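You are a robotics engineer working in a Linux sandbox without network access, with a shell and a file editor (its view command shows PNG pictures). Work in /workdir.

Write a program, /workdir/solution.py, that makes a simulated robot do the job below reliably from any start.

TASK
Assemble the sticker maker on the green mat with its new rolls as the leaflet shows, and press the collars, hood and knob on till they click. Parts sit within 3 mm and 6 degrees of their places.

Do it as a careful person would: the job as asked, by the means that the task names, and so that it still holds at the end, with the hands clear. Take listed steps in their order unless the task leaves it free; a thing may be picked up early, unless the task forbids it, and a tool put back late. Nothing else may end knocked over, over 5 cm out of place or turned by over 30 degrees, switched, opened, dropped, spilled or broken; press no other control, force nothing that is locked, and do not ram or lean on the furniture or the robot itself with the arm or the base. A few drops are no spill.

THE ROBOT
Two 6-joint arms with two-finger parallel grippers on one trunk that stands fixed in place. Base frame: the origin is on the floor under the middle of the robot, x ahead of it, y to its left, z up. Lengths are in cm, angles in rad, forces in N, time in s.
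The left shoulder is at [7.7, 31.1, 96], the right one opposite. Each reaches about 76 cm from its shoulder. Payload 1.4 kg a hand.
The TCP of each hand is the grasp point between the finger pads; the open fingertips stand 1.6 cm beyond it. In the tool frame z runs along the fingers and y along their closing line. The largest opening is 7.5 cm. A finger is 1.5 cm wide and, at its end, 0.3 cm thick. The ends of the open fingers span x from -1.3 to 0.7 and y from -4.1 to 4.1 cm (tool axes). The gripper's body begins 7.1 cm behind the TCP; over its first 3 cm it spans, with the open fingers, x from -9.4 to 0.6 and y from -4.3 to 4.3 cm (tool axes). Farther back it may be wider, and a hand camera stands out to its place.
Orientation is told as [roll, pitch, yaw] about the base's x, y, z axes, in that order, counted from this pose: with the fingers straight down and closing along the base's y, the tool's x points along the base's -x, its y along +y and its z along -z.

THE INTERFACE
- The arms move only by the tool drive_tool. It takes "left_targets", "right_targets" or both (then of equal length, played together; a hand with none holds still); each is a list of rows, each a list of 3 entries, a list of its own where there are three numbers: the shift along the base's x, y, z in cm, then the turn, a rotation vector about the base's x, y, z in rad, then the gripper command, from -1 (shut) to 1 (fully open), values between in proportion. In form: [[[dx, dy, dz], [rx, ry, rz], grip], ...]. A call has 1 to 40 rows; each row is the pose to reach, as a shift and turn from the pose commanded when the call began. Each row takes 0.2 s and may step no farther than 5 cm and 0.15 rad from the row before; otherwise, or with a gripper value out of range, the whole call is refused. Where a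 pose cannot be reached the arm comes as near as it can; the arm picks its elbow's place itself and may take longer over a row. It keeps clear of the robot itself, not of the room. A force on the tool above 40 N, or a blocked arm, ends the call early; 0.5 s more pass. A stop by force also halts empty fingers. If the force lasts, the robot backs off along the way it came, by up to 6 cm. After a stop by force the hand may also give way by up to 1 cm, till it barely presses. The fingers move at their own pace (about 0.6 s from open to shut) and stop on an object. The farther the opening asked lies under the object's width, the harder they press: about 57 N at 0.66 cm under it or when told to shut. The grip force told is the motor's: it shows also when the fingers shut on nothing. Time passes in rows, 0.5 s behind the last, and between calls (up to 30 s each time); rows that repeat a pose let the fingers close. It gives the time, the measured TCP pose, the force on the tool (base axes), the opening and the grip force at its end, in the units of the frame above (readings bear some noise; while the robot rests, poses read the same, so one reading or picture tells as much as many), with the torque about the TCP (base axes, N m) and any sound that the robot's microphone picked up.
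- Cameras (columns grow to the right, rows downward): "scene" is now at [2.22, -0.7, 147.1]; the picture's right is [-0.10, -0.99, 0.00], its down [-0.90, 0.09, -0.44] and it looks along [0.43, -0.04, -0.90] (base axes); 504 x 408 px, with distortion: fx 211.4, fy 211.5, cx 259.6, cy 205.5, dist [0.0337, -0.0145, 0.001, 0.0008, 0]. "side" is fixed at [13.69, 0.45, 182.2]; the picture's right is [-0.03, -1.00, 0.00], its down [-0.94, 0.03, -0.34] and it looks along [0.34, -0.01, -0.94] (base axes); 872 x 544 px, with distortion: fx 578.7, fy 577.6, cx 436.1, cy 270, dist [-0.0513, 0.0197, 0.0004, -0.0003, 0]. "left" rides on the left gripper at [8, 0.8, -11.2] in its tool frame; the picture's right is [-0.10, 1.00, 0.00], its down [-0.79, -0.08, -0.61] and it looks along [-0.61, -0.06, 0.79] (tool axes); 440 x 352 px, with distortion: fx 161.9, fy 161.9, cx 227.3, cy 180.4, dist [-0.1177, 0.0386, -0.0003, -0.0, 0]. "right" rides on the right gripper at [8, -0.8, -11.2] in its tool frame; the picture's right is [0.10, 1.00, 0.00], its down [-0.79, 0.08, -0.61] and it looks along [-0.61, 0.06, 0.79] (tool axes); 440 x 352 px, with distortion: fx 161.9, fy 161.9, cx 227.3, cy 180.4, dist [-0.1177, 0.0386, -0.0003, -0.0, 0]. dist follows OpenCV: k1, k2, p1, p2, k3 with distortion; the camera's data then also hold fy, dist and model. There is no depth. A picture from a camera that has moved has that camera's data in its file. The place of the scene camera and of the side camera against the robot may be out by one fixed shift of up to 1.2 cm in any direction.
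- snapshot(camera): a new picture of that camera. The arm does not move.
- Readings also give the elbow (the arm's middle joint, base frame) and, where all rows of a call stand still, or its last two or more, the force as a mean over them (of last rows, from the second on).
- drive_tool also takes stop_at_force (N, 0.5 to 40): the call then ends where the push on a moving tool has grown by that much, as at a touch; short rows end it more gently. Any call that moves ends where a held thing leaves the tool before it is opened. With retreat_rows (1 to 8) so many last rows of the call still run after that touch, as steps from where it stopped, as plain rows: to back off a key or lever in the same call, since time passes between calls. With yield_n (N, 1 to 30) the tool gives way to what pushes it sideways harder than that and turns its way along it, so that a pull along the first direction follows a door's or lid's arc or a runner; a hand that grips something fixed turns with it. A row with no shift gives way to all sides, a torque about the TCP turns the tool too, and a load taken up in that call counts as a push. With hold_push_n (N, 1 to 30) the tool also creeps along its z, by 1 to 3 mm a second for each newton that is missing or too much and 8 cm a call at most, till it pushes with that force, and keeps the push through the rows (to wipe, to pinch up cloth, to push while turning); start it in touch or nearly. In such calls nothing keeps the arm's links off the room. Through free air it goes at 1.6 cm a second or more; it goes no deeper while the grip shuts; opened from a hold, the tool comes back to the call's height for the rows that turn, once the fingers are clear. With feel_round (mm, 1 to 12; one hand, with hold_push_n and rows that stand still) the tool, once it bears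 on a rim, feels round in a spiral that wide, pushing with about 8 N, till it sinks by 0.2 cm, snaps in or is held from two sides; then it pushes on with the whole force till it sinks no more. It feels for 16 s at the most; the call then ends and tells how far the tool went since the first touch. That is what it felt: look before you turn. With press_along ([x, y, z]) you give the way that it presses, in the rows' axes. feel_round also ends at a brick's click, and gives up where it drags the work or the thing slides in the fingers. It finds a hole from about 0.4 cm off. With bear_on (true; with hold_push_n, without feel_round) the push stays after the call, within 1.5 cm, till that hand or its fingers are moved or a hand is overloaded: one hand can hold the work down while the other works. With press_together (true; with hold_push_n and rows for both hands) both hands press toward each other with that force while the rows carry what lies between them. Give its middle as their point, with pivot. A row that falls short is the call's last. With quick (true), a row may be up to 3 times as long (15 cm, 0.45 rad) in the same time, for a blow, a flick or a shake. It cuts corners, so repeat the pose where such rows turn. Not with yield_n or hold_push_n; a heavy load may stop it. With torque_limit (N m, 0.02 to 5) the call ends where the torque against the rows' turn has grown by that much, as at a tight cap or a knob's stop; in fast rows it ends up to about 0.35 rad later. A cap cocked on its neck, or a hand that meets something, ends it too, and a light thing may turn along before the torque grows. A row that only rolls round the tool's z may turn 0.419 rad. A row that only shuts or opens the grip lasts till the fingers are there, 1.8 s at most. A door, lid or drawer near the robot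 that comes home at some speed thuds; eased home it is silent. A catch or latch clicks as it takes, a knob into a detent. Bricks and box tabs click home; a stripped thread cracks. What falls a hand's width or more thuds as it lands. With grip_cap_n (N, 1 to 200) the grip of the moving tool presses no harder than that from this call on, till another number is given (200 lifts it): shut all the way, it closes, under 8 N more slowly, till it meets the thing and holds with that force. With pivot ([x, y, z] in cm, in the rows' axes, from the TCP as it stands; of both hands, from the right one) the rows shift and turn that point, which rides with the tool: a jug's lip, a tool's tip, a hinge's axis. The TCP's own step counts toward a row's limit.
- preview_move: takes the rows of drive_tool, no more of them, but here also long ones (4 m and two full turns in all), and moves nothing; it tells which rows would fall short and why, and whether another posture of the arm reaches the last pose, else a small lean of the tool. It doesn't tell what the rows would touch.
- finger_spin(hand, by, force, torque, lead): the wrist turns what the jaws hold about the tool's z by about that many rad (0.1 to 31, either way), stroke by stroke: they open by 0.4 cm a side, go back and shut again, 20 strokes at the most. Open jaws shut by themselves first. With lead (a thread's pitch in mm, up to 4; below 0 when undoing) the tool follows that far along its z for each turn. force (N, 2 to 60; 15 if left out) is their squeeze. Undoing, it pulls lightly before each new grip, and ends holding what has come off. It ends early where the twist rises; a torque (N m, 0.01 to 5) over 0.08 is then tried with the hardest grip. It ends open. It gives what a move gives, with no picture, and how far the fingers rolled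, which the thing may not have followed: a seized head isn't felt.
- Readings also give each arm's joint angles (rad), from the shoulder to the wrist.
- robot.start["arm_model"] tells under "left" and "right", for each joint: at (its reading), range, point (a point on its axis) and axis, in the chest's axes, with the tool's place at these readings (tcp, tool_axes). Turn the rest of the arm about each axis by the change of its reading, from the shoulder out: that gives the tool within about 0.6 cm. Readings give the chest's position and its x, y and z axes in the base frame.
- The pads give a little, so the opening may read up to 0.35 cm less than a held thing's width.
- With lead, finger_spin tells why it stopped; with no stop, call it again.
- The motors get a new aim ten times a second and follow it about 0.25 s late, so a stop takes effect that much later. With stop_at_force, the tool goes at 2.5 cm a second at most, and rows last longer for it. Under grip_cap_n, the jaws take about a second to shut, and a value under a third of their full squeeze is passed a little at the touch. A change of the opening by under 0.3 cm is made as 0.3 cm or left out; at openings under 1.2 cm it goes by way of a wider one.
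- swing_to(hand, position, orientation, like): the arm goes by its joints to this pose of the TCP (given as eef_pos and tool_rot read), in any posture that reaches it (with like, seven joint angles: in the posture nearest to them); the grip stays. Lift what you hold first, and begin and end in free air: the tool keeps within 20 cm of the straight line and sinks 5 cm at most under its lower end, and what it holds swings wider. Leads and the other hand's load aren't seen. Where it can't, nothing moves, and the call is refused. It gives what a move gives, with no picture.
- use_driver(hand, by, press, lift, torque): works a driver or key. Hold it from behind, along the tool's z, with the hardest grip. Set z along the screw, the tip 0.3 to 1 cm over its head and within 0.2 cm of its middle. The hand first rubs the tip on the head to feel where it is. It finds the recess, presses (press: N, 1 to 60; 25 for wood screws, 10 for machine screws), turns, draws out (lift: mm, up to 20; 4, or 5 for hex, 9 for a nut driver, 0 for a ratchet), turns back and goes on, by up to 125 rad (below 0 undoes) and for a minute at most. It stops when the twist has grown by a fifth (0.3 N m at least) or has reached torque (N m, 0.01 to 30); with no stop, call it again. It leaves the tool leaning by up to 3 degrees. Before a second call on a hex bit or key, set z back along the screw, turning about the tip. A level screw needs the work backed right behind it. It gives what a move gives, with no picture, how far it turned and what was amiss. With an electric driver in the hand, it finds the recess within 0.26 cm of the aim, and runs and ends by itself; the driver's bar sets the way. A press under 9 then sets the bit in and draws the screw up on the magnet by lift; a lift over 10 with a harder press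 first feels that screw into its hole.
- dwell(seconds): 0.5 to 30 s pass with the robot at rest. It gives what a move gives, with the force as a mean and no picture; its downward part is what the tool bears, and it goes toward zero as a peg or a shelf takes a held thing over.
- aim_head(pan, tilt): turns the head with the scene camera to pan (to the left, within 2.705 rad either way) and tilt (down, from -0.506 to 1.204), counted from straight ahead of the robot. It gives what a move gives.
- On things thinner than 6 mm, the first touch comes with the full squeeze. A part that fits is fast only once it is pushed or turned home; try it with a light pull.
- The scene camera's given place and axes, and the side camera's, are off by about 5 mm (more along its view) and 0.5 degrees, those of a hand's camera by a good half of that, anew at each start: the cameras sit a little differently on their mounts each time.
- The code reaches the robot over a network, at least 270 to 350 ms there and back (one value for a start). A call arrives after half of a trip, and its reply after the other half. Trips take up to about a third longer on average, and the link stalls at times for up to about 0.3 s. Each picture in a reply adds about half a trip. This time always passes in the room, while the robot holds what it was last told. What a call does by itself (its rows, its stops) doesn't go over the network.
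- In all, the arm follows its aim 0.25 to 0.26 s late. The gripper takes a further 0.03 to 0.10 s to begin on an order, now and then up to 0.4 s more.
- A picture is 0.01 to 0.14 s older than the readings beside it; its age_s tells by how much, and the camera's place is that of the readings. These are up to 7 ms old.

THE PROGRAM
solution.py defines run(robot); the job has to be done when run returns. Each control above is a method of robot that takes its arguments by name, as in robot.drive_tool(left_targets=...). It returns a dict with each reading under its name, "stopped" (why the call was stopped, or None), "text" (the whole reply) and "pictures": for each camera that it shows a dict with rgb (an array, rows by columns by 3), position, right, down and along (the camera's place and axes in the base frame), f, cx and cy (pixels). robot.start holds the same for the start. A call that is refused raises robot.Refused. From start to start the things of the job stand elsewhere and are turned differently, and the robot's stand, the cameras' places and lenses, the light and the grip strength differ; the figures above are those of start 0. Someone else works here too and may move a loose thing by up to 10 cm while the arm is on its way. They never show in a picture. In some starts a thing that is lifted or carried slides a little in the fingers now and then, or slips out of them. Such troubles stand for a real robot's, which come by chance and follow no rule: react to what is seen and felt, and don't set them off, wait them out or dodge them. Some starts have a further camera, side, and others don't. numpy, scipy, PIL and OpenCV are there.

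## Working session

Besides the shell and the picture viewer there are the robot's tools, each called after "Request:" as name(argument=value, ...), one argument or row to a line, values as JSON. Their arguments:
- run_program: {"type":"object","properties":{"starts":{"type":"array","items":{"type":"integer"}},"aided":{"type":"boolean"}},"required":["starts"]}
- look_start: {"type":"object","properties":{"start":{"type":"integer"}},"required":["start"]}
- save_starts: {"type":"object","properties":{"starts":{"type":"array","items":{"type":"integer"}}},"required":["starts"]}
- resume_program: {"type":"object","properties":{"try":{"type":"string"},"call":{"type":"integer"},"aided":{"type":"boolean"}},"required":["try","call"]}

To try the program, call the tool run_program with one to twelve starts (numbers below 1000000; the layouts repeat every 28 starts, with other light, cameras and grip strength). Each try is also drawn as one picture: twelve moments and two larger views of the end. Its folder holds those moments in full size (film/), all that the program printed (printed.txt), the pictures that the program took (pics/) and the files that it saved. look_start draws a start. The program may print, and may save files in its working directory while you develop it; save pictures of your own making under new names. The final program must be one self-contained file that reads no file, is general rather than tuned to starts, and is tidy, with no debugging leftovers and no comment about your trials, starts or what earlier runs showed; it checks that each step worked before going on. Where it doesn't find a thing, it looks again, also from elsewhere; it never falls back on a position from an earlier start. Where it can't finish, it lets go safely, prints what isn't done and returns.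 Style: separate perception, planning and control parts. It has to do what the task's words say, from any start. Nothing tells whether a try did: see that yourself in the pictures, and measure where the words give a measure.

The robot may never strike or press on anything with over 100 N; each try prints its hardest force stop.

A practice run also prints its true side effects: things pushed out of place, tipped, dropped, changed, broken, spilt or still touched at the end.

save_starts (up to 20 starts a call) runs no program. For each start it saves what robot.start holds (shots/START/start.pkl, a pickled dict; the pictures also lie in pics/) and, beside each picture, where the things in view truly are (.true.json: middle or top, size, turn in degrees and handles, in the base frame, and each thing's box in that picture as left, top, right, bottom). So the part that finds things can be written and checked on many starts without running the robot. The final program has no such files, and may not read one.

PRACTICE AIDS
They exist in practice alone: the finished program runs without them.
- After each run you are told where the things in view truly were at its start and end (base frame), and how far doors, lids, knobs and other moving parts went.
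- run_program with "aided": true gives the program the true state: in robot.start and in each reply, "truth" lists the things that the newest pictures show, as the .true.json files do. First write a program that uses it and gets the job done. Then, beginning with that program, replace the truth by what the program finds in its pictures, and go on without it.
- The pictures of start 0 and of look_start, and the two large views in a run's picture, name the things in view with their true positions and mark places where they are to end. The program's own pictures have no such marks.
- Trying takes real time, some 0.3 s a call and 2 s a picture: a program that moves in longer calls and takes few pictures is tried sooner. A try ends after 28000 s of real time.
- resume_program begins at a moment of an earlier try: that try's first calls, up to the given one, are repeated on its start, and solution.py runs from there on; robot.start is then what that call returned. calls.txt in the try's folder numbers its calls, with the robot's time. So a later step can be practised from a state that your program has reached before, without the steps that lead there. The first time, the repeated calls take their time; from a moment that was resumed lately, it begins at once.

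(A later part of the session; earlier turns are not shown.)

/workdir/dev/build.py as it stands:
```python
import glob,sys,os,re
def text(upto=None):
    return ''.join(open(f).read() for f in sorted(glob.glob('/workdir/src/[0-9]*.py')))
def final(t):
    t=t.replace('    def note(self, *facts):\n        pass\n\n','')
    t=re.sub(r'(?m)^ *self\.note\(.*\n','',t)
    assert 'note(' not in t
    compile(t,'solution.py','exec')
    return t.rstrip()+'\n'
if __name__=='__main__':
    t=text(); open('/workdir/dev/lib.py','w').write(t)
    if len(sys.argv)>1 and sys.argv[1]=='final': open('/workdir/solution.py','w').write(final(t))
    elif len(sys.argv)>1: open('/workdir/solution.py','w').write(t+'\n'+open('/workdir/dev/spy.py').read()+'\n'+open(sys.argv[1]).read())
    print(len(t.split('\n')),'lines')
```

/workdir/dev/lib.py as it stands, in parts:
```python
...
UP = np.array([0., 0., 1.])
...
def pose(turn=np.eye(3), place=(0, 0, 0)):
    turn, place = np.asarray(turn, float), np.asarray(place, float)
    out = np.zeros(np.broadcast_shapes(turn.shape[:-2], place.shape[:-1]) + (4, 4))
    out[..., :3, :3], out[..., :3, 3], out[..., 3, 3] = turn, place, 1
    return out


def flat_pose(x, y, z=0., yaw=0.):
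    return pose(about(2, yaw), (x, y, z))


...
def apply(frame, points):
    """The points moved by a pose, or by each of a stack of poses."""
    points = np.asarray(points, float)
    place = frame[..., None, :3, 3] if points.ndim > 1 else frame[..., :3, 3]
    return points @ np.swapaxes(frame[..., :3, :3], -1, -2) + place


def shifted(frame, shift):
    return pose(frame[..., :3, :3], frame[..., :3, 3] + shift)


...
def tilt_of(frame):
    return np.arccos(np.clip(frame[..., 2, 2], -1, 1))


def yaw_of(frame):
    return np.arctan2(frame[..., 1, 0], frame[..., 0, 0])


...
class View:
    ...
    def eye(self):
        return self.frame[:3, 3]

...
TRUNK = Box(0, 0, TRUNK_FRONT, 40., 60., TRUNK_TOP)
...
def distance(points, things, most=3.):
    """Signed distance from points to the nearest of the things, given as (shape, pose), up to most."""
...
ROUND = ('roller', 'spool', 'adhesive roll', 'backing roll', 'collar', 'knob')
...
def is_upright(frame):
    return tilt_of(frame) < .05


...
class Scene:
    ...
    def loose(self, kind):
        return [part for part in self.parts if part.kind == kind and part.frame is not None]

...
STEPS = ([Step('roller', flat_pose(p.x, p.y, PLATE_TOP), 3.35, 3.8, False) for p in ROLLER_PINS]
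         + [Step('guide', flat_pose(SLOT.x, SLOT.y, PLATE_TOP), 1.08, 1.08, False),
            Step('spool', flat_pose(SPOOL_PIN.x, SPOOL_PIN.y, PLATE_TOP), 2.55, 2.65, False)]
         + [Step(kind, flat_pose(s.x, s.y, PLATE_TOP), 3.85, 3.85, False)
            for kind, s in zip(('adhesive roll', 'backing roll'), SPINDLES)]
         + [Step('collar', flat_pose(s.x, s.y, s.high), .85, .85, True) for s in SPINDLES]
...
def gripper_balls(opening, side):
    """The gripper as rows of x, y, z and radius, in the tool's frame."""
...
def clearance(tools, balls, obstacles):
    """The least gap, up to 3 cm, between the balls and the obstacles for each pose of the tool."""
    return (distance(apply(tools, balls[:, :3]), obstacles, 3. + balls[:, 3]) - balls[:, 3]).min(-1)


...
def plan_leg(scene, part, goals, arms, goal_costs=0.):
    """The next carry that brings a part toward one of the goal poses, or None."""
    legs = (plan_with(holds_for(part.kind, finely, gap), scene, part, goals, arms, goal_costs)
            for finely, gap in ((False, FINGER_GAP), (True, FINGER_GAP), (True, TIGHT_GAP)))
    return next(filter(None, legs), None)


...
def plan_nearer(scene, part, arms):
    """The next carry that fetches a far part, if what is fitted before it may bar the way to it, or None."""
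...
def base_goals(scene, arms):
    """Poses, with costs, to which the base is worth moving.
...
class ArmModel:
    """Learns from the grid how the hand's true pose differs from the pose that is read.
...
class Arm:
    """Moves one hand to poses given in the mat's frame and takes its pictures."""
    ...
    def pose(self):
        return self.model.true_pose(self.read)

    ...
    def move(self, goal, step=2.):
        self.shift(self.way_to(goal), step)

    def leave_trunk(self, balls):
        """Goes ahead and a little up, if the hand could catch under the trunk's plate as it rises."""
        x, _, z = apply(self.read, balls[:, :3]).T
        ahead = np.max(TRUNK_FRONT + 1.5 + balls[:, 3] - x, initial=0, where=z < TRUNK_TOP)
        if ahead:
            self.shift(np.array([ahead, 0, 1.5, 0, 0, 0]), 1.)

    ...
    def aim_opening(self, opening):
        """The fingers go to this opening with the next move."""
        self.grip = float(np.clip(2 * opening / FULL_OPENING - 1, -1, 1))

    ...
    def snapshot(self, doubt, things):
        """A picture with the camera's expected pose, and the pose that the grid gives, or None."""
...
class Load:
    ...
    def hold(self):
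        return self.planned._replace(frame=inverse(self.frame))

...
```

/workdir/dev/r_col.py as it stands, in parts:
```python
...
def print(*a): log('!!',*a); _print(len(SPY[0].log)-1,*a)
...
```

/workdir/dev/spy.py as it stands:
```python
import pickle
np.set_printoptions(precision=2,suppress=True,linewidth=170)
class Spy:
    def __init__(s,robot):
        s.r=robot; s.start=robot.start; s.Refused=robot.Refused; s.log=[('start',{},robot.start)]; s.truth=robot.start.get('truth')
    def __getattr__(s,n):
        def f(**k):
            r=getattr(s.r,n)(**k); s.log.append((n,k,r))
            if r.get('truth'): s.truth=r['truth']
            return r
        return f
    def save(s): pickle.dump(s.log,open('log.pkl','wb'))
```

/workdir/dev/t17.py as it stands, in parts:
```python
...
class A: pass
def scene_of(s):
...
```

```bash
cd /workdir/dev; cat > r_tr.py <<'EOF'
def run(robot):
    np.set_printoptions(precision=2,suppress=True,linewidth=170)
    print(robot.start['text'][:900])
    pics=robot.start.setdefault('pictures',{}); pics['right']=robot.snapshot(camera='right')['pictures']['right']
    arm=Arm(robot,'right'); arm.model=ArmModel(-1,flat_pose(40,3,75)); arm.aim_opening(arm.width); b=gripper_balls(3.3,-1)
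    def say(t):
        P=apply(arm.read,b[:,:3]); g=distance(P,[([TRUNK],np.eye(4))],9.)-b[:,3]; k=g.argmin()
        print(t,arm.read[:3,3],'gap %.2f'%g[k],P[k],robot.dwell(seconds=.5)['right_wrist_force'])
    say('start'); arm.leave_trunk(b); say('left')
    for k in range(4): arm.move(shifted(arm.pose,3*UP),2.); say('up')
EOF
python build.py r_tr.py
cat > t95.py <<'EOF'
from t17 import *
import lib
A.mount=pose(np.eye(3),[8,0,-11.2]); NEW=lib.trunk_costs
def OLD(arm,tools,hold):
    sight = apply(tools, np.outer([1, .85, .7, .55], arm.mount[:3, 3]))
    return 4. * (distance(sight, [([TRUNK], arm.model.from_base)]).min(-1) < 1.7)
def one(a):
    s,new=a; lib.trunk_costs=NEW if new else OLD; sc,arms,mat=scene_of(s); t0=time.time(); out='%d/%d:'%a; n=[0]
    def rec(p,leg):
        n[0]+=1; b=gripper_balls(leg.hold.opening,leg.arm.side); T=np.array([leg.take,leg.put])@leg.hold.frame
        g=clearance(T,b,sc.furniture[1:2]); h=apply(T,A.mount[:3,3])[:,2]
        p.frame=leg.put if tilt_of(leg.put)>1 else flat_pose(*leg.put[:2,3],0,yaw_of(leg.put))
        return ' %s g%.1f/%.1f'%(p.kind[:3],*g) if g.min()<2.5 else ''
    goals,costs=base_goals(sc,arms); leg=plan_leg(sc,sc.base,goals,arms,costs) if len(goals) else None
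    if leg: out+=rec(sc.base,leg)
    for step in STEPS:
        for it in range(6):
            leg=None
            for p in sc.loose(step.kind):
                leg=plan_nearer(sc,p,arms) if p.kind not in ROUND or is_upright(p.frame) else plan_leg(sc,p,sc.goals(step),arms)
                if leg: out+=rec(p,leg); break
            if not leg: break
    for st in STEPS:
        for it in range(5):
            c=[x for x in [(plan_leg(sc,p,sc.goals(st),arms),p) for p in sc.loose(st.kind)] if x[0]]
            if not c: return out+' FAIL '+st.kind
            leg,p=min(c,key=lambda x:x[0].cost); out+=rec(p,leg)
            if leg.last: p.seat=st.seat; p.frame=None; break
    return out+' legs %d %.0fs'%(n[0],time.time()-t0)
if __name__=='__main__':
    from multiprocessing import Pool
    for o in Pool(2).imap(one,[(s,k) for s in (17,13,15,20,25,4,16,5) for k in (0,1)]): print(o,flush=True)
EOF
(nohup python t95.py > /tmp/t95.out 2>&1 &)
```

```text
2545 lines
```

Request:
resume_program(
  try="062_start101",
  call=84,
)

```text
start 101: the program ran to its end; ended at 228 s after 12 calls; force stops 0; side effects: none; picture: runs/063_start101/film.png
truly, at the start (base frame, cm): sticker maker base middle [42.9, 0.2, 77.8], turned 93.0 degrees; adhesive roll middle [30.4, 13.9, 76.8], turned -152.0 degrees; pinch roller middle [21.5, 3.1, 75.0], turned -89.0 degrees; backing paper roll middle [45.5, 29.8, 76.8], turned 99.0 degrees; pinch roller middle [24.6, 10.3, 76.8], turned 1.0 degrees; take-up spool middle [61.5, 22.5, 76.1], turned -93.0 degrees; exit guide middle [29.5, -3.0, 76.9], turned -90.0 degrees; retaining collar middle [56.4, 32.0, 75.2], turned 125.0 degrees; retaining collar middle [39.8, 21.4, 75.4], turned -109.0 degrees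; clear hood middle [44.1, -21.5, 78.5], turned -107.0 degrees; winding knob middle [24.2, -16.7, 75.8], turned 111.0 degrees; green project board middle [40.0, 3.0, 74.9], turned -90.0 degrees; sticker maker leaflet middle [71.5, -5.2, 87.3], turned -89.0 degrees
truly, at the end (base frame, cm): sticker maker base middle [42.9, 0.2, 77.8], turned 93.0 degrees; adhesive roll middle [30.4, 13.9, 76.8], turned -152.0 degrees; pinch roller middle [31.8, 25.0, 75.9], turned -48.0 degrees; backing paper roll middle [45.5, 29.8, 76.8], turned 99.0 degrees; pinch roller middle [24.6, 10.3, 76.8], turned 1.0 degrees; take-up spool middle [61.5, 22.5, 76.1], turned -93.0 degrees; exit guide middle [29.5, -3.0, 76.9], turned -90.0 degrees; retaining collar middle [56.4, 32.0, 75.2], turned 125.0 degrees; retaining collar middle [39.8, 21.4, 75.4], turned -109.0 degrees; clear hood middle [44.1, -21.5, 78.5], turned -107.0 degrees; winding knob middle [24.2, -16.7, 75.8], turned 111.0 degrees; green project board middle [40.0, 3.0, 74.9], turned -90.0 degrees
time_s: 210.9
left_eef_pos: [23.7, 46.51, 97.86]
left_tool_rot: [-0.036, 0.067, 0.026]
left_wrist_force: [0.5, 0.0, -0.6]
left_ft_torque: [-0.01, -0.01, 0.03]
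left_grip_width: 7.49
left_finger_force: 0.1
left_joint angles: [-0.641, 0.084, 0.0, 1.759, 1.374, 1.58, -0.613]
left_elbow: [9.4, 32.5, 122.3]
right_eef_pos: [27.77, 22.83, 77.87]
right_tool_rot: [0.017, -0.925, 0.799]
right_wrist_force: [-0.7, 0.5, -1.2]
right_ft_torque: [-0.01, 0.0, 0.03]
right_grip_width: 3.33
right_finger_force: 0.0
right_joint angles: [1.257, 0.89, 0.0, 1.634, -0.258, 1.915, 0.286]
right_elbow: [12.9, -8.6, 112.59]
right hand out of reach, approached as far as the arm can: row 1 (row 1: the arm would meet the robot's body; short by 0.5 cm and 0.0 rad)
right joints allow a turn about the tool's z of: [0.0, -1.047]
chest position: [-0.01, 0.02, 95.99]
chest axes: [[1.0, 0.0, 0.0], [0.0, 1.0, 0.0], [0.0, 0.0, 1.
start [27.77 22.83 77.87] gap 0.02 [16.57 11.45 77.38] [0.1, 0.2, -0.6]
left [29.08 22.58 79.22] gap 1.27 [17.82 11.27 78.76] [-0.3, 0.3, -0.9]
up [29.1  22.75 82.25] gap 1.30 [17.85 11.43 81.79] [1.1, -0.3, -0.1]
up [29.19 22.74 85.21] gap 1.38 [17.93 11.43 84.75] [-1.2, -0.1, -0.7]
up [29.17 22.83 88.24] gap 2.41 [17.94 11.48 87.78] [0.2, -0.1, -0.4]
up [29.22 22.86 91.17] gap 4.96 [17.99 11.51 90.71] [-0.1, -0.1, -0.6]
```

```bash
cat /tmp/t95.out
```

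```text
17/0: rol g2.4/1.5 legs 15 37s
17/1: legs 15 38s
13/0: kno g0.7/3.0 legs 13 18s
13/1: legs 13 18s
15/0: col g0.5/3.0 legs 15 18s
15/1: legs 15 17s
20/0: col g0.4/3.0 gui g1.6/3.0 legs 11 18s
20/1: col g1.5/3.0 legs 11 18s
25/0: rol g2.1/3.0 legs 13 6s
25/1: legs 13 6s
4/0: rol g0.9/3.0 legs 14 11s
4/1: legs 15 15s
16/0: kno g2.2/3.0 legs 11 3s
16/1: legs 11 3s
5/0: gui g1.2/3.0 legs 14 10s
5/1: legs 14 10s
```

```bash
cd /workdir/dev; python build.py final; cp ../solution.py solution_064.py; awk 'length>120' ../solution.py; grep -nE "truth|open\(|pickle|start [0-9]|trial|debug|TODO|\.note" ../solution.py; tail -5 ../solution.py
```

```text
2545 lines
            stage()
        except Impasse as impasse:
            print('Cannot go on: %s.' % impasse)
    undone = [step.kind for step in STEPS if not assembler.scene.fitted(step)]
    print('Not fitted: %s.' % ', '.join(undone) if undone else 'The sticker maker is assembled.')
```

Request:
run_program(
  starts=[125,127,128,129,132,137,116,117,121,113,114,115],
)

```text
start 125: the program ran to its end; ended at 878 s after 461 calls; force stops 0; side effects: none; picture: runs/064_start125/film.png
truly, at the start (base frame, cm): sticker maker base middle [54.0, -1.8, 77.8], turned 110.0 degrees; adhesive roll middle [43.0, 32.0, 76.6], turned 84.0 degrees; pinch roller middle [54.6, 26.7, 76.8], turned 146.0 degrees; backing paper roll middle [46.0, 15.3, 76.8], turned -2.0 degrees; pinch roller middle [31.6, -12.2, 76.8], turned 109.0 degrees; take-up spool middle [29.6, 14.2, 78.2], turned 51.0 degrees; exit guide middle [34.5, -8.0, 76.9], turned -90.0 degrees; retaining collar middle [60.1, 19.9, 75.4], turned -82.0 degrees; retaining collar middle [51.3, 21.2, 75.4], turned -28.0 degrees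; clear hood middle [49.4, -28.2, 78.5], turned 80.0 degrees; winding knob middle [28.3, -18.1, 75.5], turned -37.0 degrees; green project board middle [45.0, -2.0, 74.9], turned -90.0 degrees
truly, at the end (base frame, cm): sticker maker base middle [50.9, -2.0, 77.8], turned 109.0 degrees; adhesive roll middle [49.4, -7.9, 77.8], turned -69.0 degrees; pinch roller middle [51.5, -0.6, 77.8], turned -159.0 degrees; backing paper roll middle [55.7, -5.7, 77.8], turned -28.0 degrees; pinch roller middle [49.5, -1.3, 77.8], turned 98.0 degrees; take-up spool middle [45.9, 2.0, 79.2], turned 49.0 degrees; exit guide middle [50.7, 3.8, 77.9], turned -71.0 degrees; retaining collar middle [55.6, -5.7, 80.3], turned -89.0 degrees; retaining collar middle [49.4, -7.9, 80.3], turned -60.0 degrees; clear hood middle [50.9, -2.1, 79.6], turned 109.0 degrees; winding knob middle [45.9, 2.0, 82.3], turned 67.0 degrees
The roller is no longer where it was.
Note: the roller has been moved.
Note: the base is not where it was.
The sticker maker is assembled.

start 127: the program ran to its end; ended at 920 s after 490 calls; force stops 0; side effects: none; picture: runs/064_start127/film.png
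truly, at the start (base frame, cm): sticker maker base middle [48.6, 3.4, 77.8], turned -91.0 degrees; adhesive roll middle [62.6, 26.0, 76.6], turned -61.0 degrees; pinch roller middle [63.6, 11.4, 75.0], turned -102.0 degrees; backing paper roll middle [62.1, 1.7, 76.6], turned -25.0 degrees; pinch roller middle [38.9, 13.9, 76.8], turned -123.0 degrees; take-up spool middle [34.6, 29.5, 78.2], turned 86.0 degrees; exit guide middle [34.5, -2.3, 76.9], turned -91.0 degrees; retaining collar middle [28.7, 14.7, 75.0], turned -140.0 degrees; retaining collar middle [34.0, 14.8, 75.4], turned 105.0 degrees; clear hood middle [56.3, -18.0, 78.5], turned -100.0 degrees; winding knob middle [35.0, -23.7, 75.8], turned 41.0 degrees; green project board middle [45.2, 3.5, 74.9], turned -91.0 degrees
truly, at the end (base frame, cm): sticker maker base middle [48.6, 3.3, 77.8], turned -91.0 degrees; adhesive roll middle [52.0, 8.3, 77.8], turned -84.0 degrees; pinch roller middle [49.6, 2.1, 77.8], turned 126.0 degrees; backing paper roll middle [45.4, 8.5, 77.8], turned -79.0 degrees; pinch roller middle [47.5, 2.2, 77.8], turned -94.0 degrees; take-up spool middle [51.8, -2.2, 79.2], turned 96.0 degrees; exit guide middle [46.8, -2.2, 77.9], turned -92.0 degrees; retaining collar middle [52.0, 8.3, 80.3], turned 109.0 degrees; retaining collar middle [45.4, 8.5, 80.3], turned 99.0 degrees; clear hood middle [48.6, 3.4, 79.6], turned -92.0 degrees; winding knob middle [51.8, -2.2, 82.3], turned 57.0 degrees
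The sticker maker is assembled.

start 128: the program ran to its end; ended at 663 s after 349 calls; force stops 0; side effects: none; picture: runs/064_start128/film.png
truly, at the start (base frame, cm): sticker maker base middle [48.5, -12.0, 77.8], turned -90.0 degrees; adhesive roll middle [48.7, 8.6, 76.8], turned 140.0 degrees; pinch roller middle [58.9, -2.2, 76.8], turned 32.0 degrees; backing paper roll middle [62.4, 6.4, 76.5], turned -124.0 degrees; pinch roller middle [55.3, 10.6, 76.8], turned -101.0 degrees; take-up spool middle [29.1, -36.7, 78.2], turned 12.0 degrees; exit guide middle [34.5, -18.0, 76.9], turned -90.0 degrees; retaining collar middle [39.2, 14.6, 75.4], turned -118.0 degrees; retaining collar middle [42.8, 18.9, 75.4], turned -2.0 degrees; clear hood middle [51.1, -37.1, 78.5], turned -143.0 degrees; winding knob middle [29.8, -23.7, 75.8], turned -54.0 degrees; green project board middle [45.0, -12.0, 74.9], turned -90.0 degrees
truly, at the end (base frame, cm): sticker maker base middle [48.4, -12.0, 77.8], turned -90.0 degrees; adhesive roll middle [51.8, -7.0, 77.8], turned 138.0 degrees; pinch roller middle [49.5, -13.2, 77.8], turned 25.0 degrees; backing paper roll middle [45.2, -7.0, 77.8], turned -135.0 degrees; pinch roller middle [47.4, -13.2, 77.8], turned -143.0 degrees; take-up spool middle [51.8, -17.5, 79.2], turned 6.0 degrees; exit guide middle [46.9, -17.7, 77.9], turned -90.0 degrees; retaining collar middle [51.8, -7.0, 80.3], turned -143.0 degrees; retaining collar middle [45.2, -7.0, 80.3], turned -24.0 degrees; clear hood middle [48.5, -12.0, 79.6], turned -90.0 degrees; winding knob middle [51.8, -17.5, 82.3], turned -62.0 degrees
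The sticker maker is assembled.

start 129: the program ran to its end; ended at 1088 s after 542 calls; force stops 0; side effects: none; picture: runs/064_start129/film.png
truly, at the start (base frame, cm): sticker maker base middle [42.9, 0.2, 77.8], turned 93.0 degrees; adhesive roll middle [30.4, 13.9, 76.8], turned -152.0 degrees; pinch roller middle [21.5, 3.1, 75.0], turned -89.0 degrees; backing paper roll middle [45.5, 29.8, 76.8], turned 99.0 degrees; pinch roller middle [24.6, 10.3, 76.8], turned 1.0 degrees; take-up spool middle [61.5, 22.5, 76.1], turned -93.0 degrees; exit guide middle [29.5, -3.0, 76.9], turned -90.0 degrees; retaining collar middle [56.4, 32.0, 75.2], turned 125.0 degrees; retaining collar middle [39.8, 21.4, 75.4], turned -109.0 degrees; clear hood middle [44.1, -21.5, 78.5], turned -107.0 degrees; winding knob middle [24.2, -16.7, 75.8], turned 111.0 degrees; green project board middle [40.0, 3.0, 74.9], turned -90.0 degrees; sticker maker leaflet middle [71.5, -5.2, 87.3], turned -89.0 degrees
truly, at the end (base frame, cm): sticker maker base middle [42.9, 0.2, 77.8], turned 93.0 degrees; adhesive roll middle [39.9, -5.0, 77.8], turned -164.0 degrees; pinch roller middle [43.8, 1.5, 77.8], turned 12.0 degrees; backing paper roll middle [46.4, -4.7, 77.8], turned 68.0 degrees; pinch roller middle [41.8, 1.3, 77.8], turned -48.0 degrees; take-up spool middle [39.2, 5.4, 79.2], turned -78.0 degrees; exit guide middle [44.0, 5.8, 77.9], turned -87.0 degrees; retaining collar middle [39.9, -5.0, 80.3], turned 55.0 degrees; retaining collar middle [46.4, -4.6, 80.3], turned -129.0 degrees; clear hood middle [42.9, 0.2, 79.6], turned 94.0 degrees; winding knob middle [39.2, 5.4, 82.3], turned 140.0 degrees
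Note: the hand does not get to the collar.
Note: the collar is not to be seen from here.
The guide has slid in the fingers.
The collar is no longer where it was.
Note: the collar has been moved.
The sticker maker is assembled.

start 132: the program ran to its end; ended at 872 s after 442 calls; force stops 0; side effects: none; picture: runs/064_start132/film.png
truly, at the start (base frame, cm): sticker maker base middle [46.1, -1.3, 77.8], turned 60.0 degrees; adhesive roll middle [47.0, 26.9, 76.8], turned 6.0 degrees; pinch roller middle [36.5, -19.5, 76.8], turned -12.0 degrees; backing paper roll middle [55.3, 19.4, 76.8], turned -55.0 degrees; pinch roller middle [31.7, 11.4, 76.8], turned -42.0 degrees; take-up spool middle [38.7, 21.0, 78.2], turned 127.0 degrees; exit guide middle [29.5, -8.0, 76.9], turned -90.0 degrees; retaining collar middle [30.9, 25.9, 75.4], turned -162.0 degrees; retaining collar middle [23.6, 8.0, 75.2], turned -95.0 degrees; clear hood middle [46.0, -24.2, 78.5], turned -90.0 degrees; winding knob middle [29.9, -16.1, 75.8], turned 38.0 degrees; green project board middle [40.0, -2.0, 74.9], turned -90.0 degrees
truly, at the end (base frame, cm): sticker maker base middle [46.0, -1.3, 77.8], turned 60.0 degrees; adhesive roll middle [40.7, -3.9, 77.8], turned -91.0 degrees; pinch roller middle [47.5, -0.8, 77.8], turned -40.0 degrees; backing paper roll middle [46.4, -7.3, 77.8], turned -91.0 degrees; pinch roller middle [45.7, 0.3, 77.8], turned -47.0 degrees; take-up spool middle [45.9, 5.2, 79.2], turned 94.0 degrees; exit guide middle [50.2, 2.8, 77.9], turned -120.0 degrees; retaining collar middle [46.3, -7.3, 80.3], turned -137.0 degrees; retaining collar middle [40.6, -3.9, 80.3], turned -156.0 degrees; clear hood middle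 [46.0, -1.3, 79.6], turned 60.0 degrees; winding knob middle [45.9, 5.2, 82.3], turned 77.0 degrees
Note: the left hand was stopped (stopped in row 7 (left hand): the held thing left the tool; the commanded pose is now the measured one).
Note: the adhesive roll slipped out of the fingers.
The collar is no longer where it was.
Note: the collar has been moved.
The sticker maker is assembled.

start 137: the program ran to its end; ended at 909 s after 494 calls; force stops 0; side effects: none; picture: runs/064_start137/film.png
truly, at the start (base frame, cm): sticker maker base middle [65.8, -3.4, 77.8], turned 83.0 degrees; adhesive roll middle [62.8, 27.5, 76.8], turned -5.0 degrees; pinch roller middle [36.5, 21.2, 75.0], turned 94.0 degrees; backing paper roll middle [59.8, 11.7, 76.8], turned -26.0 degrees; pinch roller middle [53.9, 26.3, 76.8], turned -25.0 degrees; take-up spool middle [44.9, 25.3, 78.2], turned -84.0 degrees; exit guide middle [44.5, -8.7, 76.9], turned -91.0 degrees; retaining collar middle [42.1, 14.3, 75.4], turned -140.0 degrees; retaining collar middle [46.2, -12.8, 75.4], turned -179.0 degrees; clear hood middle [51.3, -26.6, 78.5], turned -99.0 degrees; winding knob middle [39.4, -4.1, 75.8], turned 90.0 degrees; green project board middle [55.1, -2.9, 74.9], turned -91.0 degrees
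truly, at the end (base frame, cm): sticker maker base middle [55.0, -2.8, 77.8], turned 98.0 degrees; adhesive roll middle [52.4, -8.3, 77.8], turned -45.0 degrees; pinch roller middle [53.8, -1.8, 77.8], turned 5.0 degrees; backing paper roll middle [58.9, -7.4, 77.8], turned -26.0 degrees; pinch roller middle [55.9, -1.6, 77.8], turned -21.0 degrees; take-up spool middle [50.8, 2.1, 79.2], turned -105.0 degrees; exit guide middle [55.8, 2.9, 77.9], turned -83.0 degrees; retaining collar middle [58.9, -7.4, 80.3], turned -138.0 degrees; retaining collar middle [52.3, -8.3, 80.3], turned 130.0 degrees; clear hood middle [54.9, -2.9, 79.6], turned 98.0 degrees; winding knob middle [50.8, 2.1, 82.3], turned 103.0 degrees
The roller is no longer where it was.
Note: the roller has been moved.
The hood is no longer where it was.
Note: the hood has been moved.
The sticker maker is assembled.

start 116: the program ran to its end; ended at 1150 s after 613 calls; force stops 0; side effects: none; picture: runs/064_start116/film.png
truly, at the start (base frame, cm): sticker maker base middle [53.5, -7.0, 77.8], turned -90.0 degrees; adhesive roll middle [67.4, 22.6, 76.5], turned 106.0 degrees; pinch roller middle [30.9, -2.7, 75.0], turned 90.0 degrees; backing paper roll middle [65.5, 15.0, 76.8], turned 177.0 degrees; pinch roller middle [46.4, 24.5, 76.8], turned -47.0 degrees; take-up spool middle [71.0, -7.9, 76.1], turned -88.0 degrees; exit guide middle [39.5, -13.0, 76.9], turned -90.0 degrees; retaining collar middle [34.3, 22.0, 75.4], turned 85.0 degrees; retaining collar middle [39.7, 20.8, 75.4], turned -105.0 degrees; clear hood middle [59.8, -31.4, 78.5], turned -78.0 degrees; winding knob middle [35.4, -30.8, 75.8], turned 160.0 degrees; green project board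 middle [50.0, -7.0, 74.9], turned -90.0 degrees
truly, at the end (base frame, cm): sticker maker base middle [53.4, -7.0, 77.8], turned -89.0 degrees; adhesive roll middle [56.6, -1.9, 77.8], turned 97.0 degrees; pinch roller middle [54.4, -8.2, 77.8], turned -77.0 degrees; backing paper roll middle [50.1, -2.0, 77.8], turned 160.0 degrees; pinch roller middle [52.4, -8.2, 77.8], turned -27.0 degrees; take-up spool middle [56.9, -12.4, 79.2], turned -110.0 degrees; exit guide middle [51.9, -12.6, 77.9], turned -89.0 degrees; retaining collar middle [56.6, -1.9, 80.3], turned 89.0 degrees; retaining collar middle [50.0, -2.0, 80.3], turned -130.0 degrees; clear hood middle [53.4, -7.0, 79.6], turned -90.0 degrees; winding knob middle [56.9, -12.4, 82.3], turned 168.0 degrees
Note: the right hand was stopped (stopped in row 6 (right hand): the held thing left the tool; the commanded pose is now the measured one).
Note: the spool slipped out of the fingers.
Note: the right hand was stopped (stopped in row 8 (right hand): the held thing left the tool; the commanded pose is now the measured one).
Note: the hood slipped out of the fingers.
The sticker maker is assembled.

start 117: the program ran to its end; ended at 984 s after 524 calls; force stops 0; side effects: none; picture: runs/064_start117/film.png
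truly, at the start (base frame, cm): sticker maker base middle [48.7, 0.0, 77.8], turned 25.0 degrees; adhesive roll middle [38.5, 22.1, 76.8], turned -105.0 degrees; pinch roller middle [57.9, 16.8, 75.0], turned 88.0 degrees; backing paper roll middle [30.4, 26.0, 76.8], turned -175.0 degrees; pinch roller middle [48.0, 33.5, 75.0], turned 12.0 degrees; take-up spool middle [23.7, 6.3, 78.2], turned 113.0 degrees; exit guide middle [28.9, -8.0, 76.9], turned -89.0 degrees; retaining collar middle [53.3, 28.9, 75.4], turned -111.0 degrees; retaining collar middle [34.3, 16.1, 75.4], turned -104.0 degrees; clear hood middle [43.7, -20.8, 78.5], turned -167.0 degrees; winding knob middle [28.9, -13.6, 75.8], turned -74.0 degrees; green project board middle [39.3, -1.9, 74.9], turned -89.0 degrees
truly, at the end (base frame, cm): sticker maker base middle [43.5, 2.4, 77.8], turned 25.0 degrees; adhesive roll middle [37.4, 3.3, 77.8], turned -122.0 degrees; pinch roller middle [45.0, 1.9, 77.8], turned -51.0 degrees; backing paper roll middle [40.2, -2.7, 77.8], turned 138.0 degrees; pinch roller middle [44.1, 3.9, 77.8], turned -124.0 degrees; take-up spool middle [47.0, 7.8, 79.2], turned 151.0 degrees; exit guide middle [49.2, 3.3, 77.9], turned 24.0 degrees; retaining collar middle [40.2, -2.7, 80.3], turned -154.0 degrees; retaining collar middle [37.5, 3.3, 80.3], turned -122.0 degrees; clear hood middle [43.4, 2.4, 79.6], turned 25.0 degrees; winding knob middle [47.0, 7.8, 82.3], turned -39.0 degrees
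The adhesive roll is no longer where it was.
The sticker maker is assembled.

start 121: the program ran to its end; ended at 799 s after 427 calls; force stops 0; side effects: none; picture: runs/064_start121/film.png
truly, at the start (base frame, cm): sticker maker base middle [58.2, 6.1, 77.8], turned -92.0 degrees; adhesive roll middle [59.3, 34.4, 76.8], turned -92.0 degrees; pinch roller middle [41.0, 21.3, 76.8], turned 120.0 degrees; backing paper roll middle [51.6, 23.0, 76.8], turned 26.0 degrees; pinch roller middle [49.1, 31.3, 76.8], turned 121.0 degrees; take-up spool middle [43.0, 7.8, 78.2], turned -27.0 degrees; exit guide middle [44.0, 0.7, 76.9], turned -92.0 degrees; retaining collar middle [43.8, 16.5, 75.4], turned 158.0 degrees; retaining collar middle [42.3, 30.3, 75.4], turned -144.0 degrees; clear hood middle [62.2, -18.9, 78.5], turned -138.0 degrees; winding knob middle [71.6, 3.6, 75.5], turned -118.0 degrees
truly, at the end (base frame, cm): sticker maker base middle [63.4, 19.9, 77.8], turned -89.0 degrees; adhesive roll middle [66.6, 25.0, 77.8], turned -109.0 degrees; pinch roller middle [62.4, 18.8, 77.8], turned 142.0 degrees; backing paper roll middle [60.0, 25.0, 77.8], turned 28.0 degrees; pinch roller middle [64.5, 18.7, 77.8], turned 112.0 degrees; take-up spool middle [66.9, 14.5, 79.2], turned 8.0 degrees; exit guide middle [61.9, 14.4, 77.9], turned -89.0 degrees; retaining collar middle [66.6, 25.0, 80.3], turned 164.0 degrees; retaining collar middle [60.0, 24.9, 80.3], turned -173.0 degrees; clear hood middle [63.4, 20.0, 79.6], turned -89.0 degrees; winding knob middle [66.9, 14.5, 82.3], turned -156.0 degrees
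The base is no longer where it was.
Note: the base has been moved.
The sticker maker is assembled.

start 113: the program ran to its end; ended at 843 s after 453 calls; force stops 0; side effects: none; picture: runs/064_start113/film.png
truly, at the start (base frame, cm): sticker maker base middle [43.5, 3.0, 77.8], turned -90.0 degrees; adhesive roll middle [54.7, 25.2, 76.8], turned -142.0 degrees; pinch roller middle [34.5, 28.0, 76.8], turned 17.0 degrees; backing paper roll middle [56.9, 12.7, 76.6], turned -159.0 degrees; pinch roller middle [41.9, 16.0, 76.8], turned 73.0 degrees; take-up spool middle [47.9, 16.8, 78.2], turned -71.0 degrees; exit guide middle [29.5, -3.0, 76.9], turned -90.0 degrees; retaining collar middle [32.5, -7.3, 75.4], turned -96.0 degrees; retaining collar middle [50.1, 35.7, 75.4], turned 45.0 degrees; clear hood middle [47.1, -16.9, 78.5], turned 17.0 degrees; winding knob middle [23.4, 8.9, 75.6], turned 70.0 degrees; green project board middle [40.0, 3.0, 74.9], turned -90.0 degrees
truly, at the end (base frame, cm): sticker maker base middle [43.4, 3.0, 77.8], turned -90.0 degrees; adhesive roll middle [46.7, 8.0, 77.8], turned -177.0 degrees; pinch roller middle [42.4, 1.8, 77.8], turned 18.0 degrees; backing paper roll middle [40.1, 7.9, 77.8], turned -149.0 degrees; pinch roller middle [44.5, 1.8, 77.8], turned 39.0 degrees; take-up spool middle [46.9, -2.6, 79.2], turned -91.0 degrees; exit guide middle [41.8, -2.7, 77.9], turned -90.0 degrees; retaining collar middle [46.7, 8.0, 80.3], turned -68.0 degrees; retaining collar middle [40.1, 8.0, 80.3], turned -36.0 degrees; clear hood middle [43.4, 3.0, 79.6], turned -90.0 degrees; winding knob middle [46.9, -2.6, 82.3], turned -66.0 degrees
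Note: the collar does not go home.
The sticker maker is assembled.

start 114: the program ran to its end; ended at 741 s after 401 calls; force stops 0; side effects: none; picture: runs/064_start114/film.png
truly, at the start (base frame, cm): sticker maker base middle [42.7, -4.9, 77.8], turned -90.0 degrees; adhesive roll middle [56.4, 10.7, 76.6], turned -103.0 degrees; pinch roller middle [45.6, 13.7, 76.8], turned 63.0 degrees; backing paper roll middle [27.9, 23.1, 76.8], turned -180.0 degrees; pinch roller middle [38.3, 18.7, 76.8], turned -102.0 degrees; take-up spool middle [54.2, -6.3, 78.2], turned -102.0 degrees; exit guide middle [28.7, -10.8, 76.9], turned -90.0 degrees; retaining collar middle [36.5, 23.0, 75.4], turned 88.0 degrees; retaining collar middle [52.7, -0.1, 75.4], turned 84.0 degrees; clear hood middle [43.6, -28.7, 78.5], turned 0.0 degrees; winding knob middle [29.7, -28.6, 75.8], turned 161.0 degrees; green project board middle [39.3, -4.9, 74.9], turned -90.0 degrees; sticker maker leaflet middle [72.0, -10.7, 87.3], turned -88.0 degrees
truly, at the end (base frame, cm): sticker maker base middle [42.7, -4.9, 77.8], turned -90.0 degrees; adhesive roll middle [46.1, 0.1, 77.8], turned -138.0 degrees; pinch roller middle [43.8, -6.1, 77.8], turned 58.0 degrees; backing paper roll middle [39.5, 0.1, 77.8], turned -165.0 degrees; pinch roller middle [41.7, -6.1, 77.8], turned -81.0 degrees; take-up spool middle [46.1, -10.4, 79.2], turned -125.0 degrees; exit guide middle [41.2, -10.5, 77.9], turned -90.0 degrees; retaining collar middle [46.1, 0.1, 80.3], turned 60.0 degrees; retaining collar middle [39.5, 0.1, 80.3], turned 90.0 degrees; clear hood middle [42.8, -4.9, 79.6], turned -90.0 degrees; winding knob middle [46.1, -10.4, 82.3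], turned -146.0 degrees
The sticker maker is assembled.

start 115: the program ran to its end; ended at 1031 s after 562 calls; force stops 0; side effects: none; picture: runs/064_start115/film.png
truly, at the start (base frame, cm): sticker maker base middle [54.3, 5.5, 77.8], turned 166.0 degrees; adhesive roll middle [32.2, 20.5, 76.8], turned 107.0 degrees; pinch roller middle [31.7, -2.3, 76.8], turned -68.0 degrees; backing paper roll middle [50.2, 31.5, 76.8], turned 135.0 degrees; pinch roller middle [60.8, 28.9, 76.8], turned 42.0 degrees; take-up spool middle [34.3, -22.3, 78.2], turned -95.0 degrees; exit guide middle [34.5, -3.0, 76.9], turned -90.0 degrees; retaining collar middle [29.8, -9.6, 75.4], turned 5.0 degrees; retaining collar middle [61.5, 21.0, 75.1], turned 24.0 degrees; clear hood middle [51.0, -19.2, 78.5], turned -90.0 degrees; winding knob middle [40.4, -11.7, 75.8], turned -155.0 degrees
truly, at the end (base frame, cm): sticker maker base middle [48.9, 9.0, 77.8], turned 165.0 degrees; adhesive roll middle [53.0, 4.5, 77.8], turned 155.0 degrees; pinch roller middle [47.5, 8.2, 77.8], turned -127.0 degrees; backing paper roll middle [54.7, 10.9, 77.8], turned 68.0 degrees; pinch roller middle [48.0, 10.2, 77.8], turned -67.0 degrees; take-up spool middle [42.8, 7.0, 79.2], turned -63.0 degrees; exit guide middle [43.9, 11.8, 77.9], turned 165.0 degrees; retaining collar middle [54.6, 10.9, 80.3], turned 32.0 degrees; retaining collar middle [53.0, 4.5, 80.3], turned 61.0 degrees; clear hood middle [49.0, 8.9, 79.6], turned 166.0 degrees; winding knob middle [42.8, 7.0, 82.3], turned -132.0 degrees
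Note: the hand does not get to the collar.
Note: the hand does not get to the collar.
Note: the base is not where it was.
Note: the hand does not get to the place of the adhesive roll.
The sticker maker is assembled.
```

```bash
cd /workdir/dev; cat measure.py; ls ends*; head -c 500 $(ls ends* | tail -1)
```

```text
"""end poses: base x y yaw | adh | roller | back | roller | spool | guide x y yaw | collar | collar | hood x y yaw | knob"""
import numpy as np, sys, re
src=open('/workdir/solution.py').read()
g={}; exec(src,g)
seats={}
for s in g['STEPS']: seats.setdefault(s.kind,[]).append(s.seat[:2,3])
order=['adhesive roll','roller','backing roll','roller','spool','guide','collar','collar','hood','knob']
for line in open(sys.argv[1]):
    if not line.strip(): continue
    name,rest=line.split(':')
    cells=[list(map(float,c.split())) for c in rest.split('|')]
    bx,by,byaw=cells[0]; a=np.radians(byaw)
    R=np.array([[np.cos(a),-np.sin(a)],[np.sin(a),np.cos(a)]])
    worst=[];yaws=[]
    for k,c in zip(order,cells[1:]):
        p=R.T@(np.array(c[:2])-[bx,by])
        worst.append((min(np.linalg.norm(p-s) for s in seats[k]),k))
        if len(c)>2:
            per=180 if k=='guide' else 360
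            yaws.append(abs((c[2]-byaw+per/2)%per-per/2))
    print(name,'worst offset %.1f mm (%s), worst turn %.0f deg'%(max(worst)[0]*10,max(worst)[1],max(yaws)))
ends.txt
ends2.txt
77: 51.9 9.9 -41|50.4 15.7|53.5 10.0|46.0 10.7|52.2 8.3|58.3 8.9|55.2 5.1 -40|50.3 15.7|46.0 10.7|51.9 10.0 -41|58.3 8.9
78: 53.6 -12.7 -91|57.1 -7.8|52.6 -13.8|50.4 -7.6|54.7 -13.9|56.9 -18.3|51.9 -18.3 -91|50.5 -7.6|57.0 -7.7|53.6 -12.7 -91|56.9 -18.3
79: 53.0 -1.9 -93|56.6 3.0|54.1 -3.1|50.0 3.3|51.9 -3.0|56.2 -7.5|51.2 -7.4 -92|56.6 3.0|50.0 3.3|53.0 -1.8 -93|56.2 -7.5
80: 48.4 7.2 -87|51.5 12.3|49.5 6.1|44.9 12.1|47.4 5.9|52.0 1.9|47.0 1.6 -87|44.9 12.0|51.5 12.3|48.4 7.2 -88|52.0 1.9
81: 5
```

View /workdir/runs/064_start121/film.png

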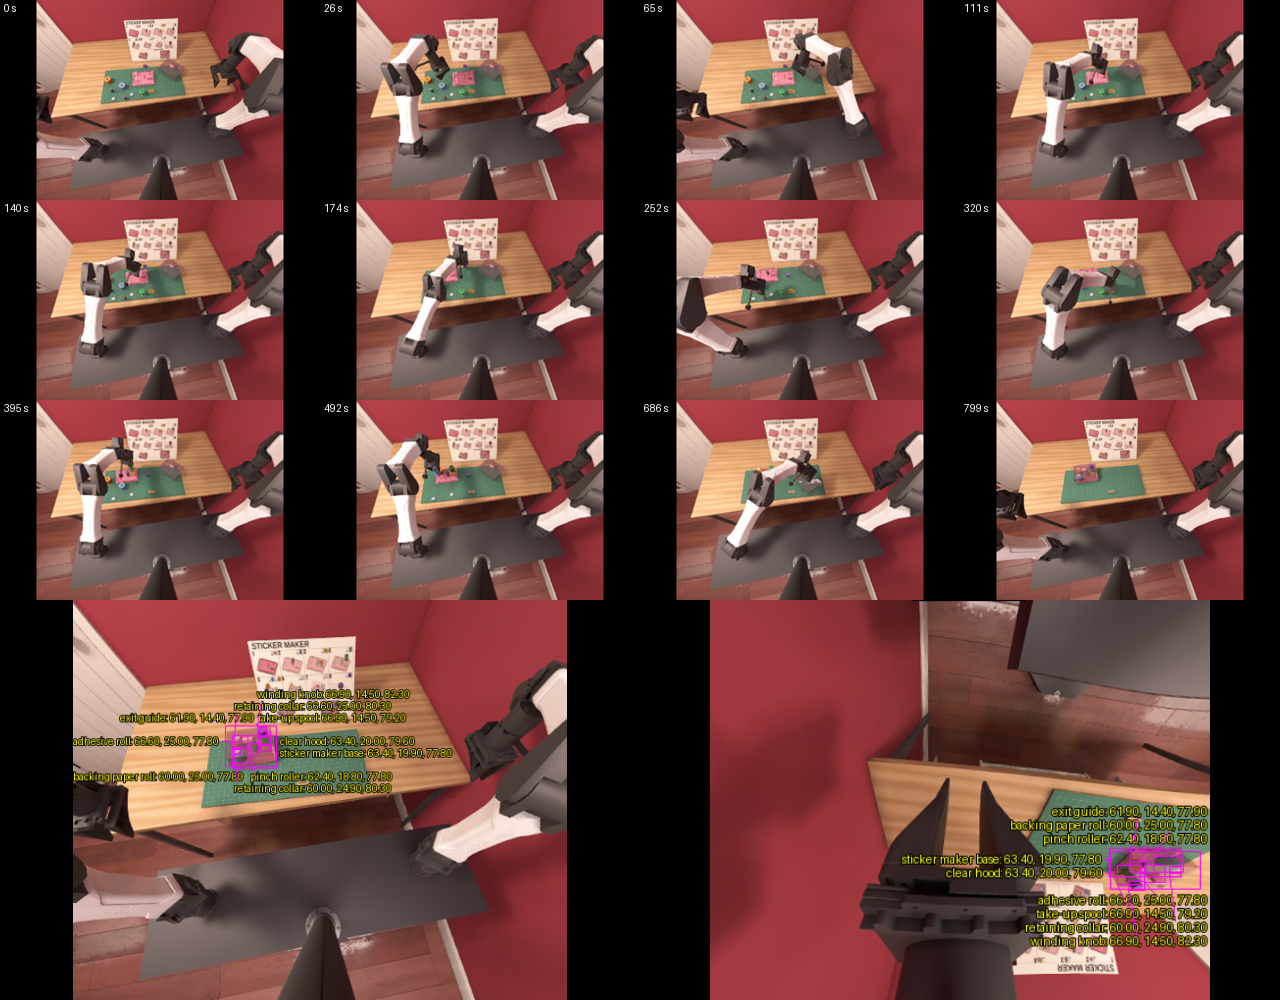

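```bash
cd /workdir/dev; cat > ends3.txt <<'EOF'
125: 50.9 -2.0 109|49.4 -7.9|51.5 -0.6|55.7 -5.7|49.5 -1.3|45.9 2.0|50.7 3.8 -71|55.6 -5.7|49.4 -7.9|50.9 -2.1 109|45.9 2.0
127: 48.6 3.3 -91|52.0 8.3|49.6 2.1|45.4 8.5|47.5 2.2|51.8 -2.2|46.8 -2.2 -92|52.0 8.3|45.4 8.5|48.6 3.4 -92|51.8 -2.2
128: 48.4 -12.0 -90|51.8 -7.0|49.5 -13.2|45.2 -7.0|47.4 -13.2|51.8 -17.5|46.9 -17.7 -90|51.8 -7.0|45.2 -7.0|48.5 -12.0 -90|51.8 -17.5
129: 42.9 0.2 93|39.9 -5.0|43.8 1.5|46.4 -4.7|41.8 1.3|39.2 5.4|44.0 5.8 -87|39.9 -5.0|46.4 -4.6|42.9 0.2 94|39.2 5.4
132: 46.0 -1.3 60|40.7 -3.9|47.5 -0.8|46.4 -7.3|45.7 0.3|45.9 5.2|50.2 2.8 -120|46.3 -7.3|40.6 -3.9|46.0 -1.3 60|45.9 5.2
137: 55.0 -2.8 98|52.4 -8.3|53.8 -1.8|58.9 -7.4|55.9 -1.6|50.8 2.1|55.8 2.9 -83|58.9 -7.4|52.3 -8.3|54.9 -2.9 98|50.8 2.1
116: 53.4 -7.0 -89|56.6 -1.9|54.4 -8.2|50.1 -2.0|52.4 -8.2|56.9 -12.4|51.9 -12.6 -89|56.6 -1.9|50.0 -2.0|53.4 -7.0 -90|56.9 -12.4
117: 43.5 2.4 25|37.4 3.3|45.0 1.9|40.2 -2.7|44.1 3.9|47.0 7.8|49.2 3.3 24|40.2 -2.7|37.5 3.3|43.4 2.4 25|47.0 7.8
121: 63.4 19.9 -89|66.6 25.0|62.4 18.8|60.0 25.0|64.5 18.7|66.9 14.5|61.9 14.4 -89|66.6 25.0|60.0 24.9|63.4 20.0 -89|66.9 14.5
113: 43.4 3.0 -90|46.7 8.0|42.4 1.8|40.1 7.9|44.5 1.8|46.9 -2.6|41.8 -2.7 -90|46.7 8.0|40.1 8.0|43.4 3.0 -90|46.9 -2.6
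114: 42.7 -4.9 -90|46.1 0.1|43.8 -6.1|39.5 0.1|41.7 -6.1|46.1 -10.4|41.2 -10.5 -90|46.1 0.1|39.5 0.1|42.8 -4.9 -90|46.1 -10.4
115: 48.9 9.0 165|53.0 4.5|47.5 8.2|54.7 10.9|48.0 10.2|42.8 7.0|43.9 11.8 165|54.6 10.9|53.0 4.5|49.0 8.9 166|42.8 7.0
EOF
python measure.py ends3.txt; cmp ../solution.py solution_064.py && echo same
```

```text
125 worst offset 1.1 mm (guide), worst turn 0 deg
127 worst offset 1.2 mm (guide), worst turn 1 deg
128 worst offset 1.4 mm (guide), worst turn 0 deg
129 worst offset 2.2 mm (guide), worst turn 1 deg
132 worst offset 1.2 mm (adhesive roll), worst turn 0 deg
137 worst offset 1.5 mm (collar), worst turn 1 deg
116 worst offset 1.0 mm (backing roll), worst turn 1 deg
117 worst offset 1.6 mm (adhesive roll), worst turn 1 deg
121 worst offset 1.4 mm (backing roll), worst turn 0 deg
113 worst offset 1.4 mm (spool), worst turn 0 deg
114 worst offset 1.0 mm (collar), worst turn 0 deg
115 worst offset 1.9 mm (guide), worst turn 1 deg
same
```

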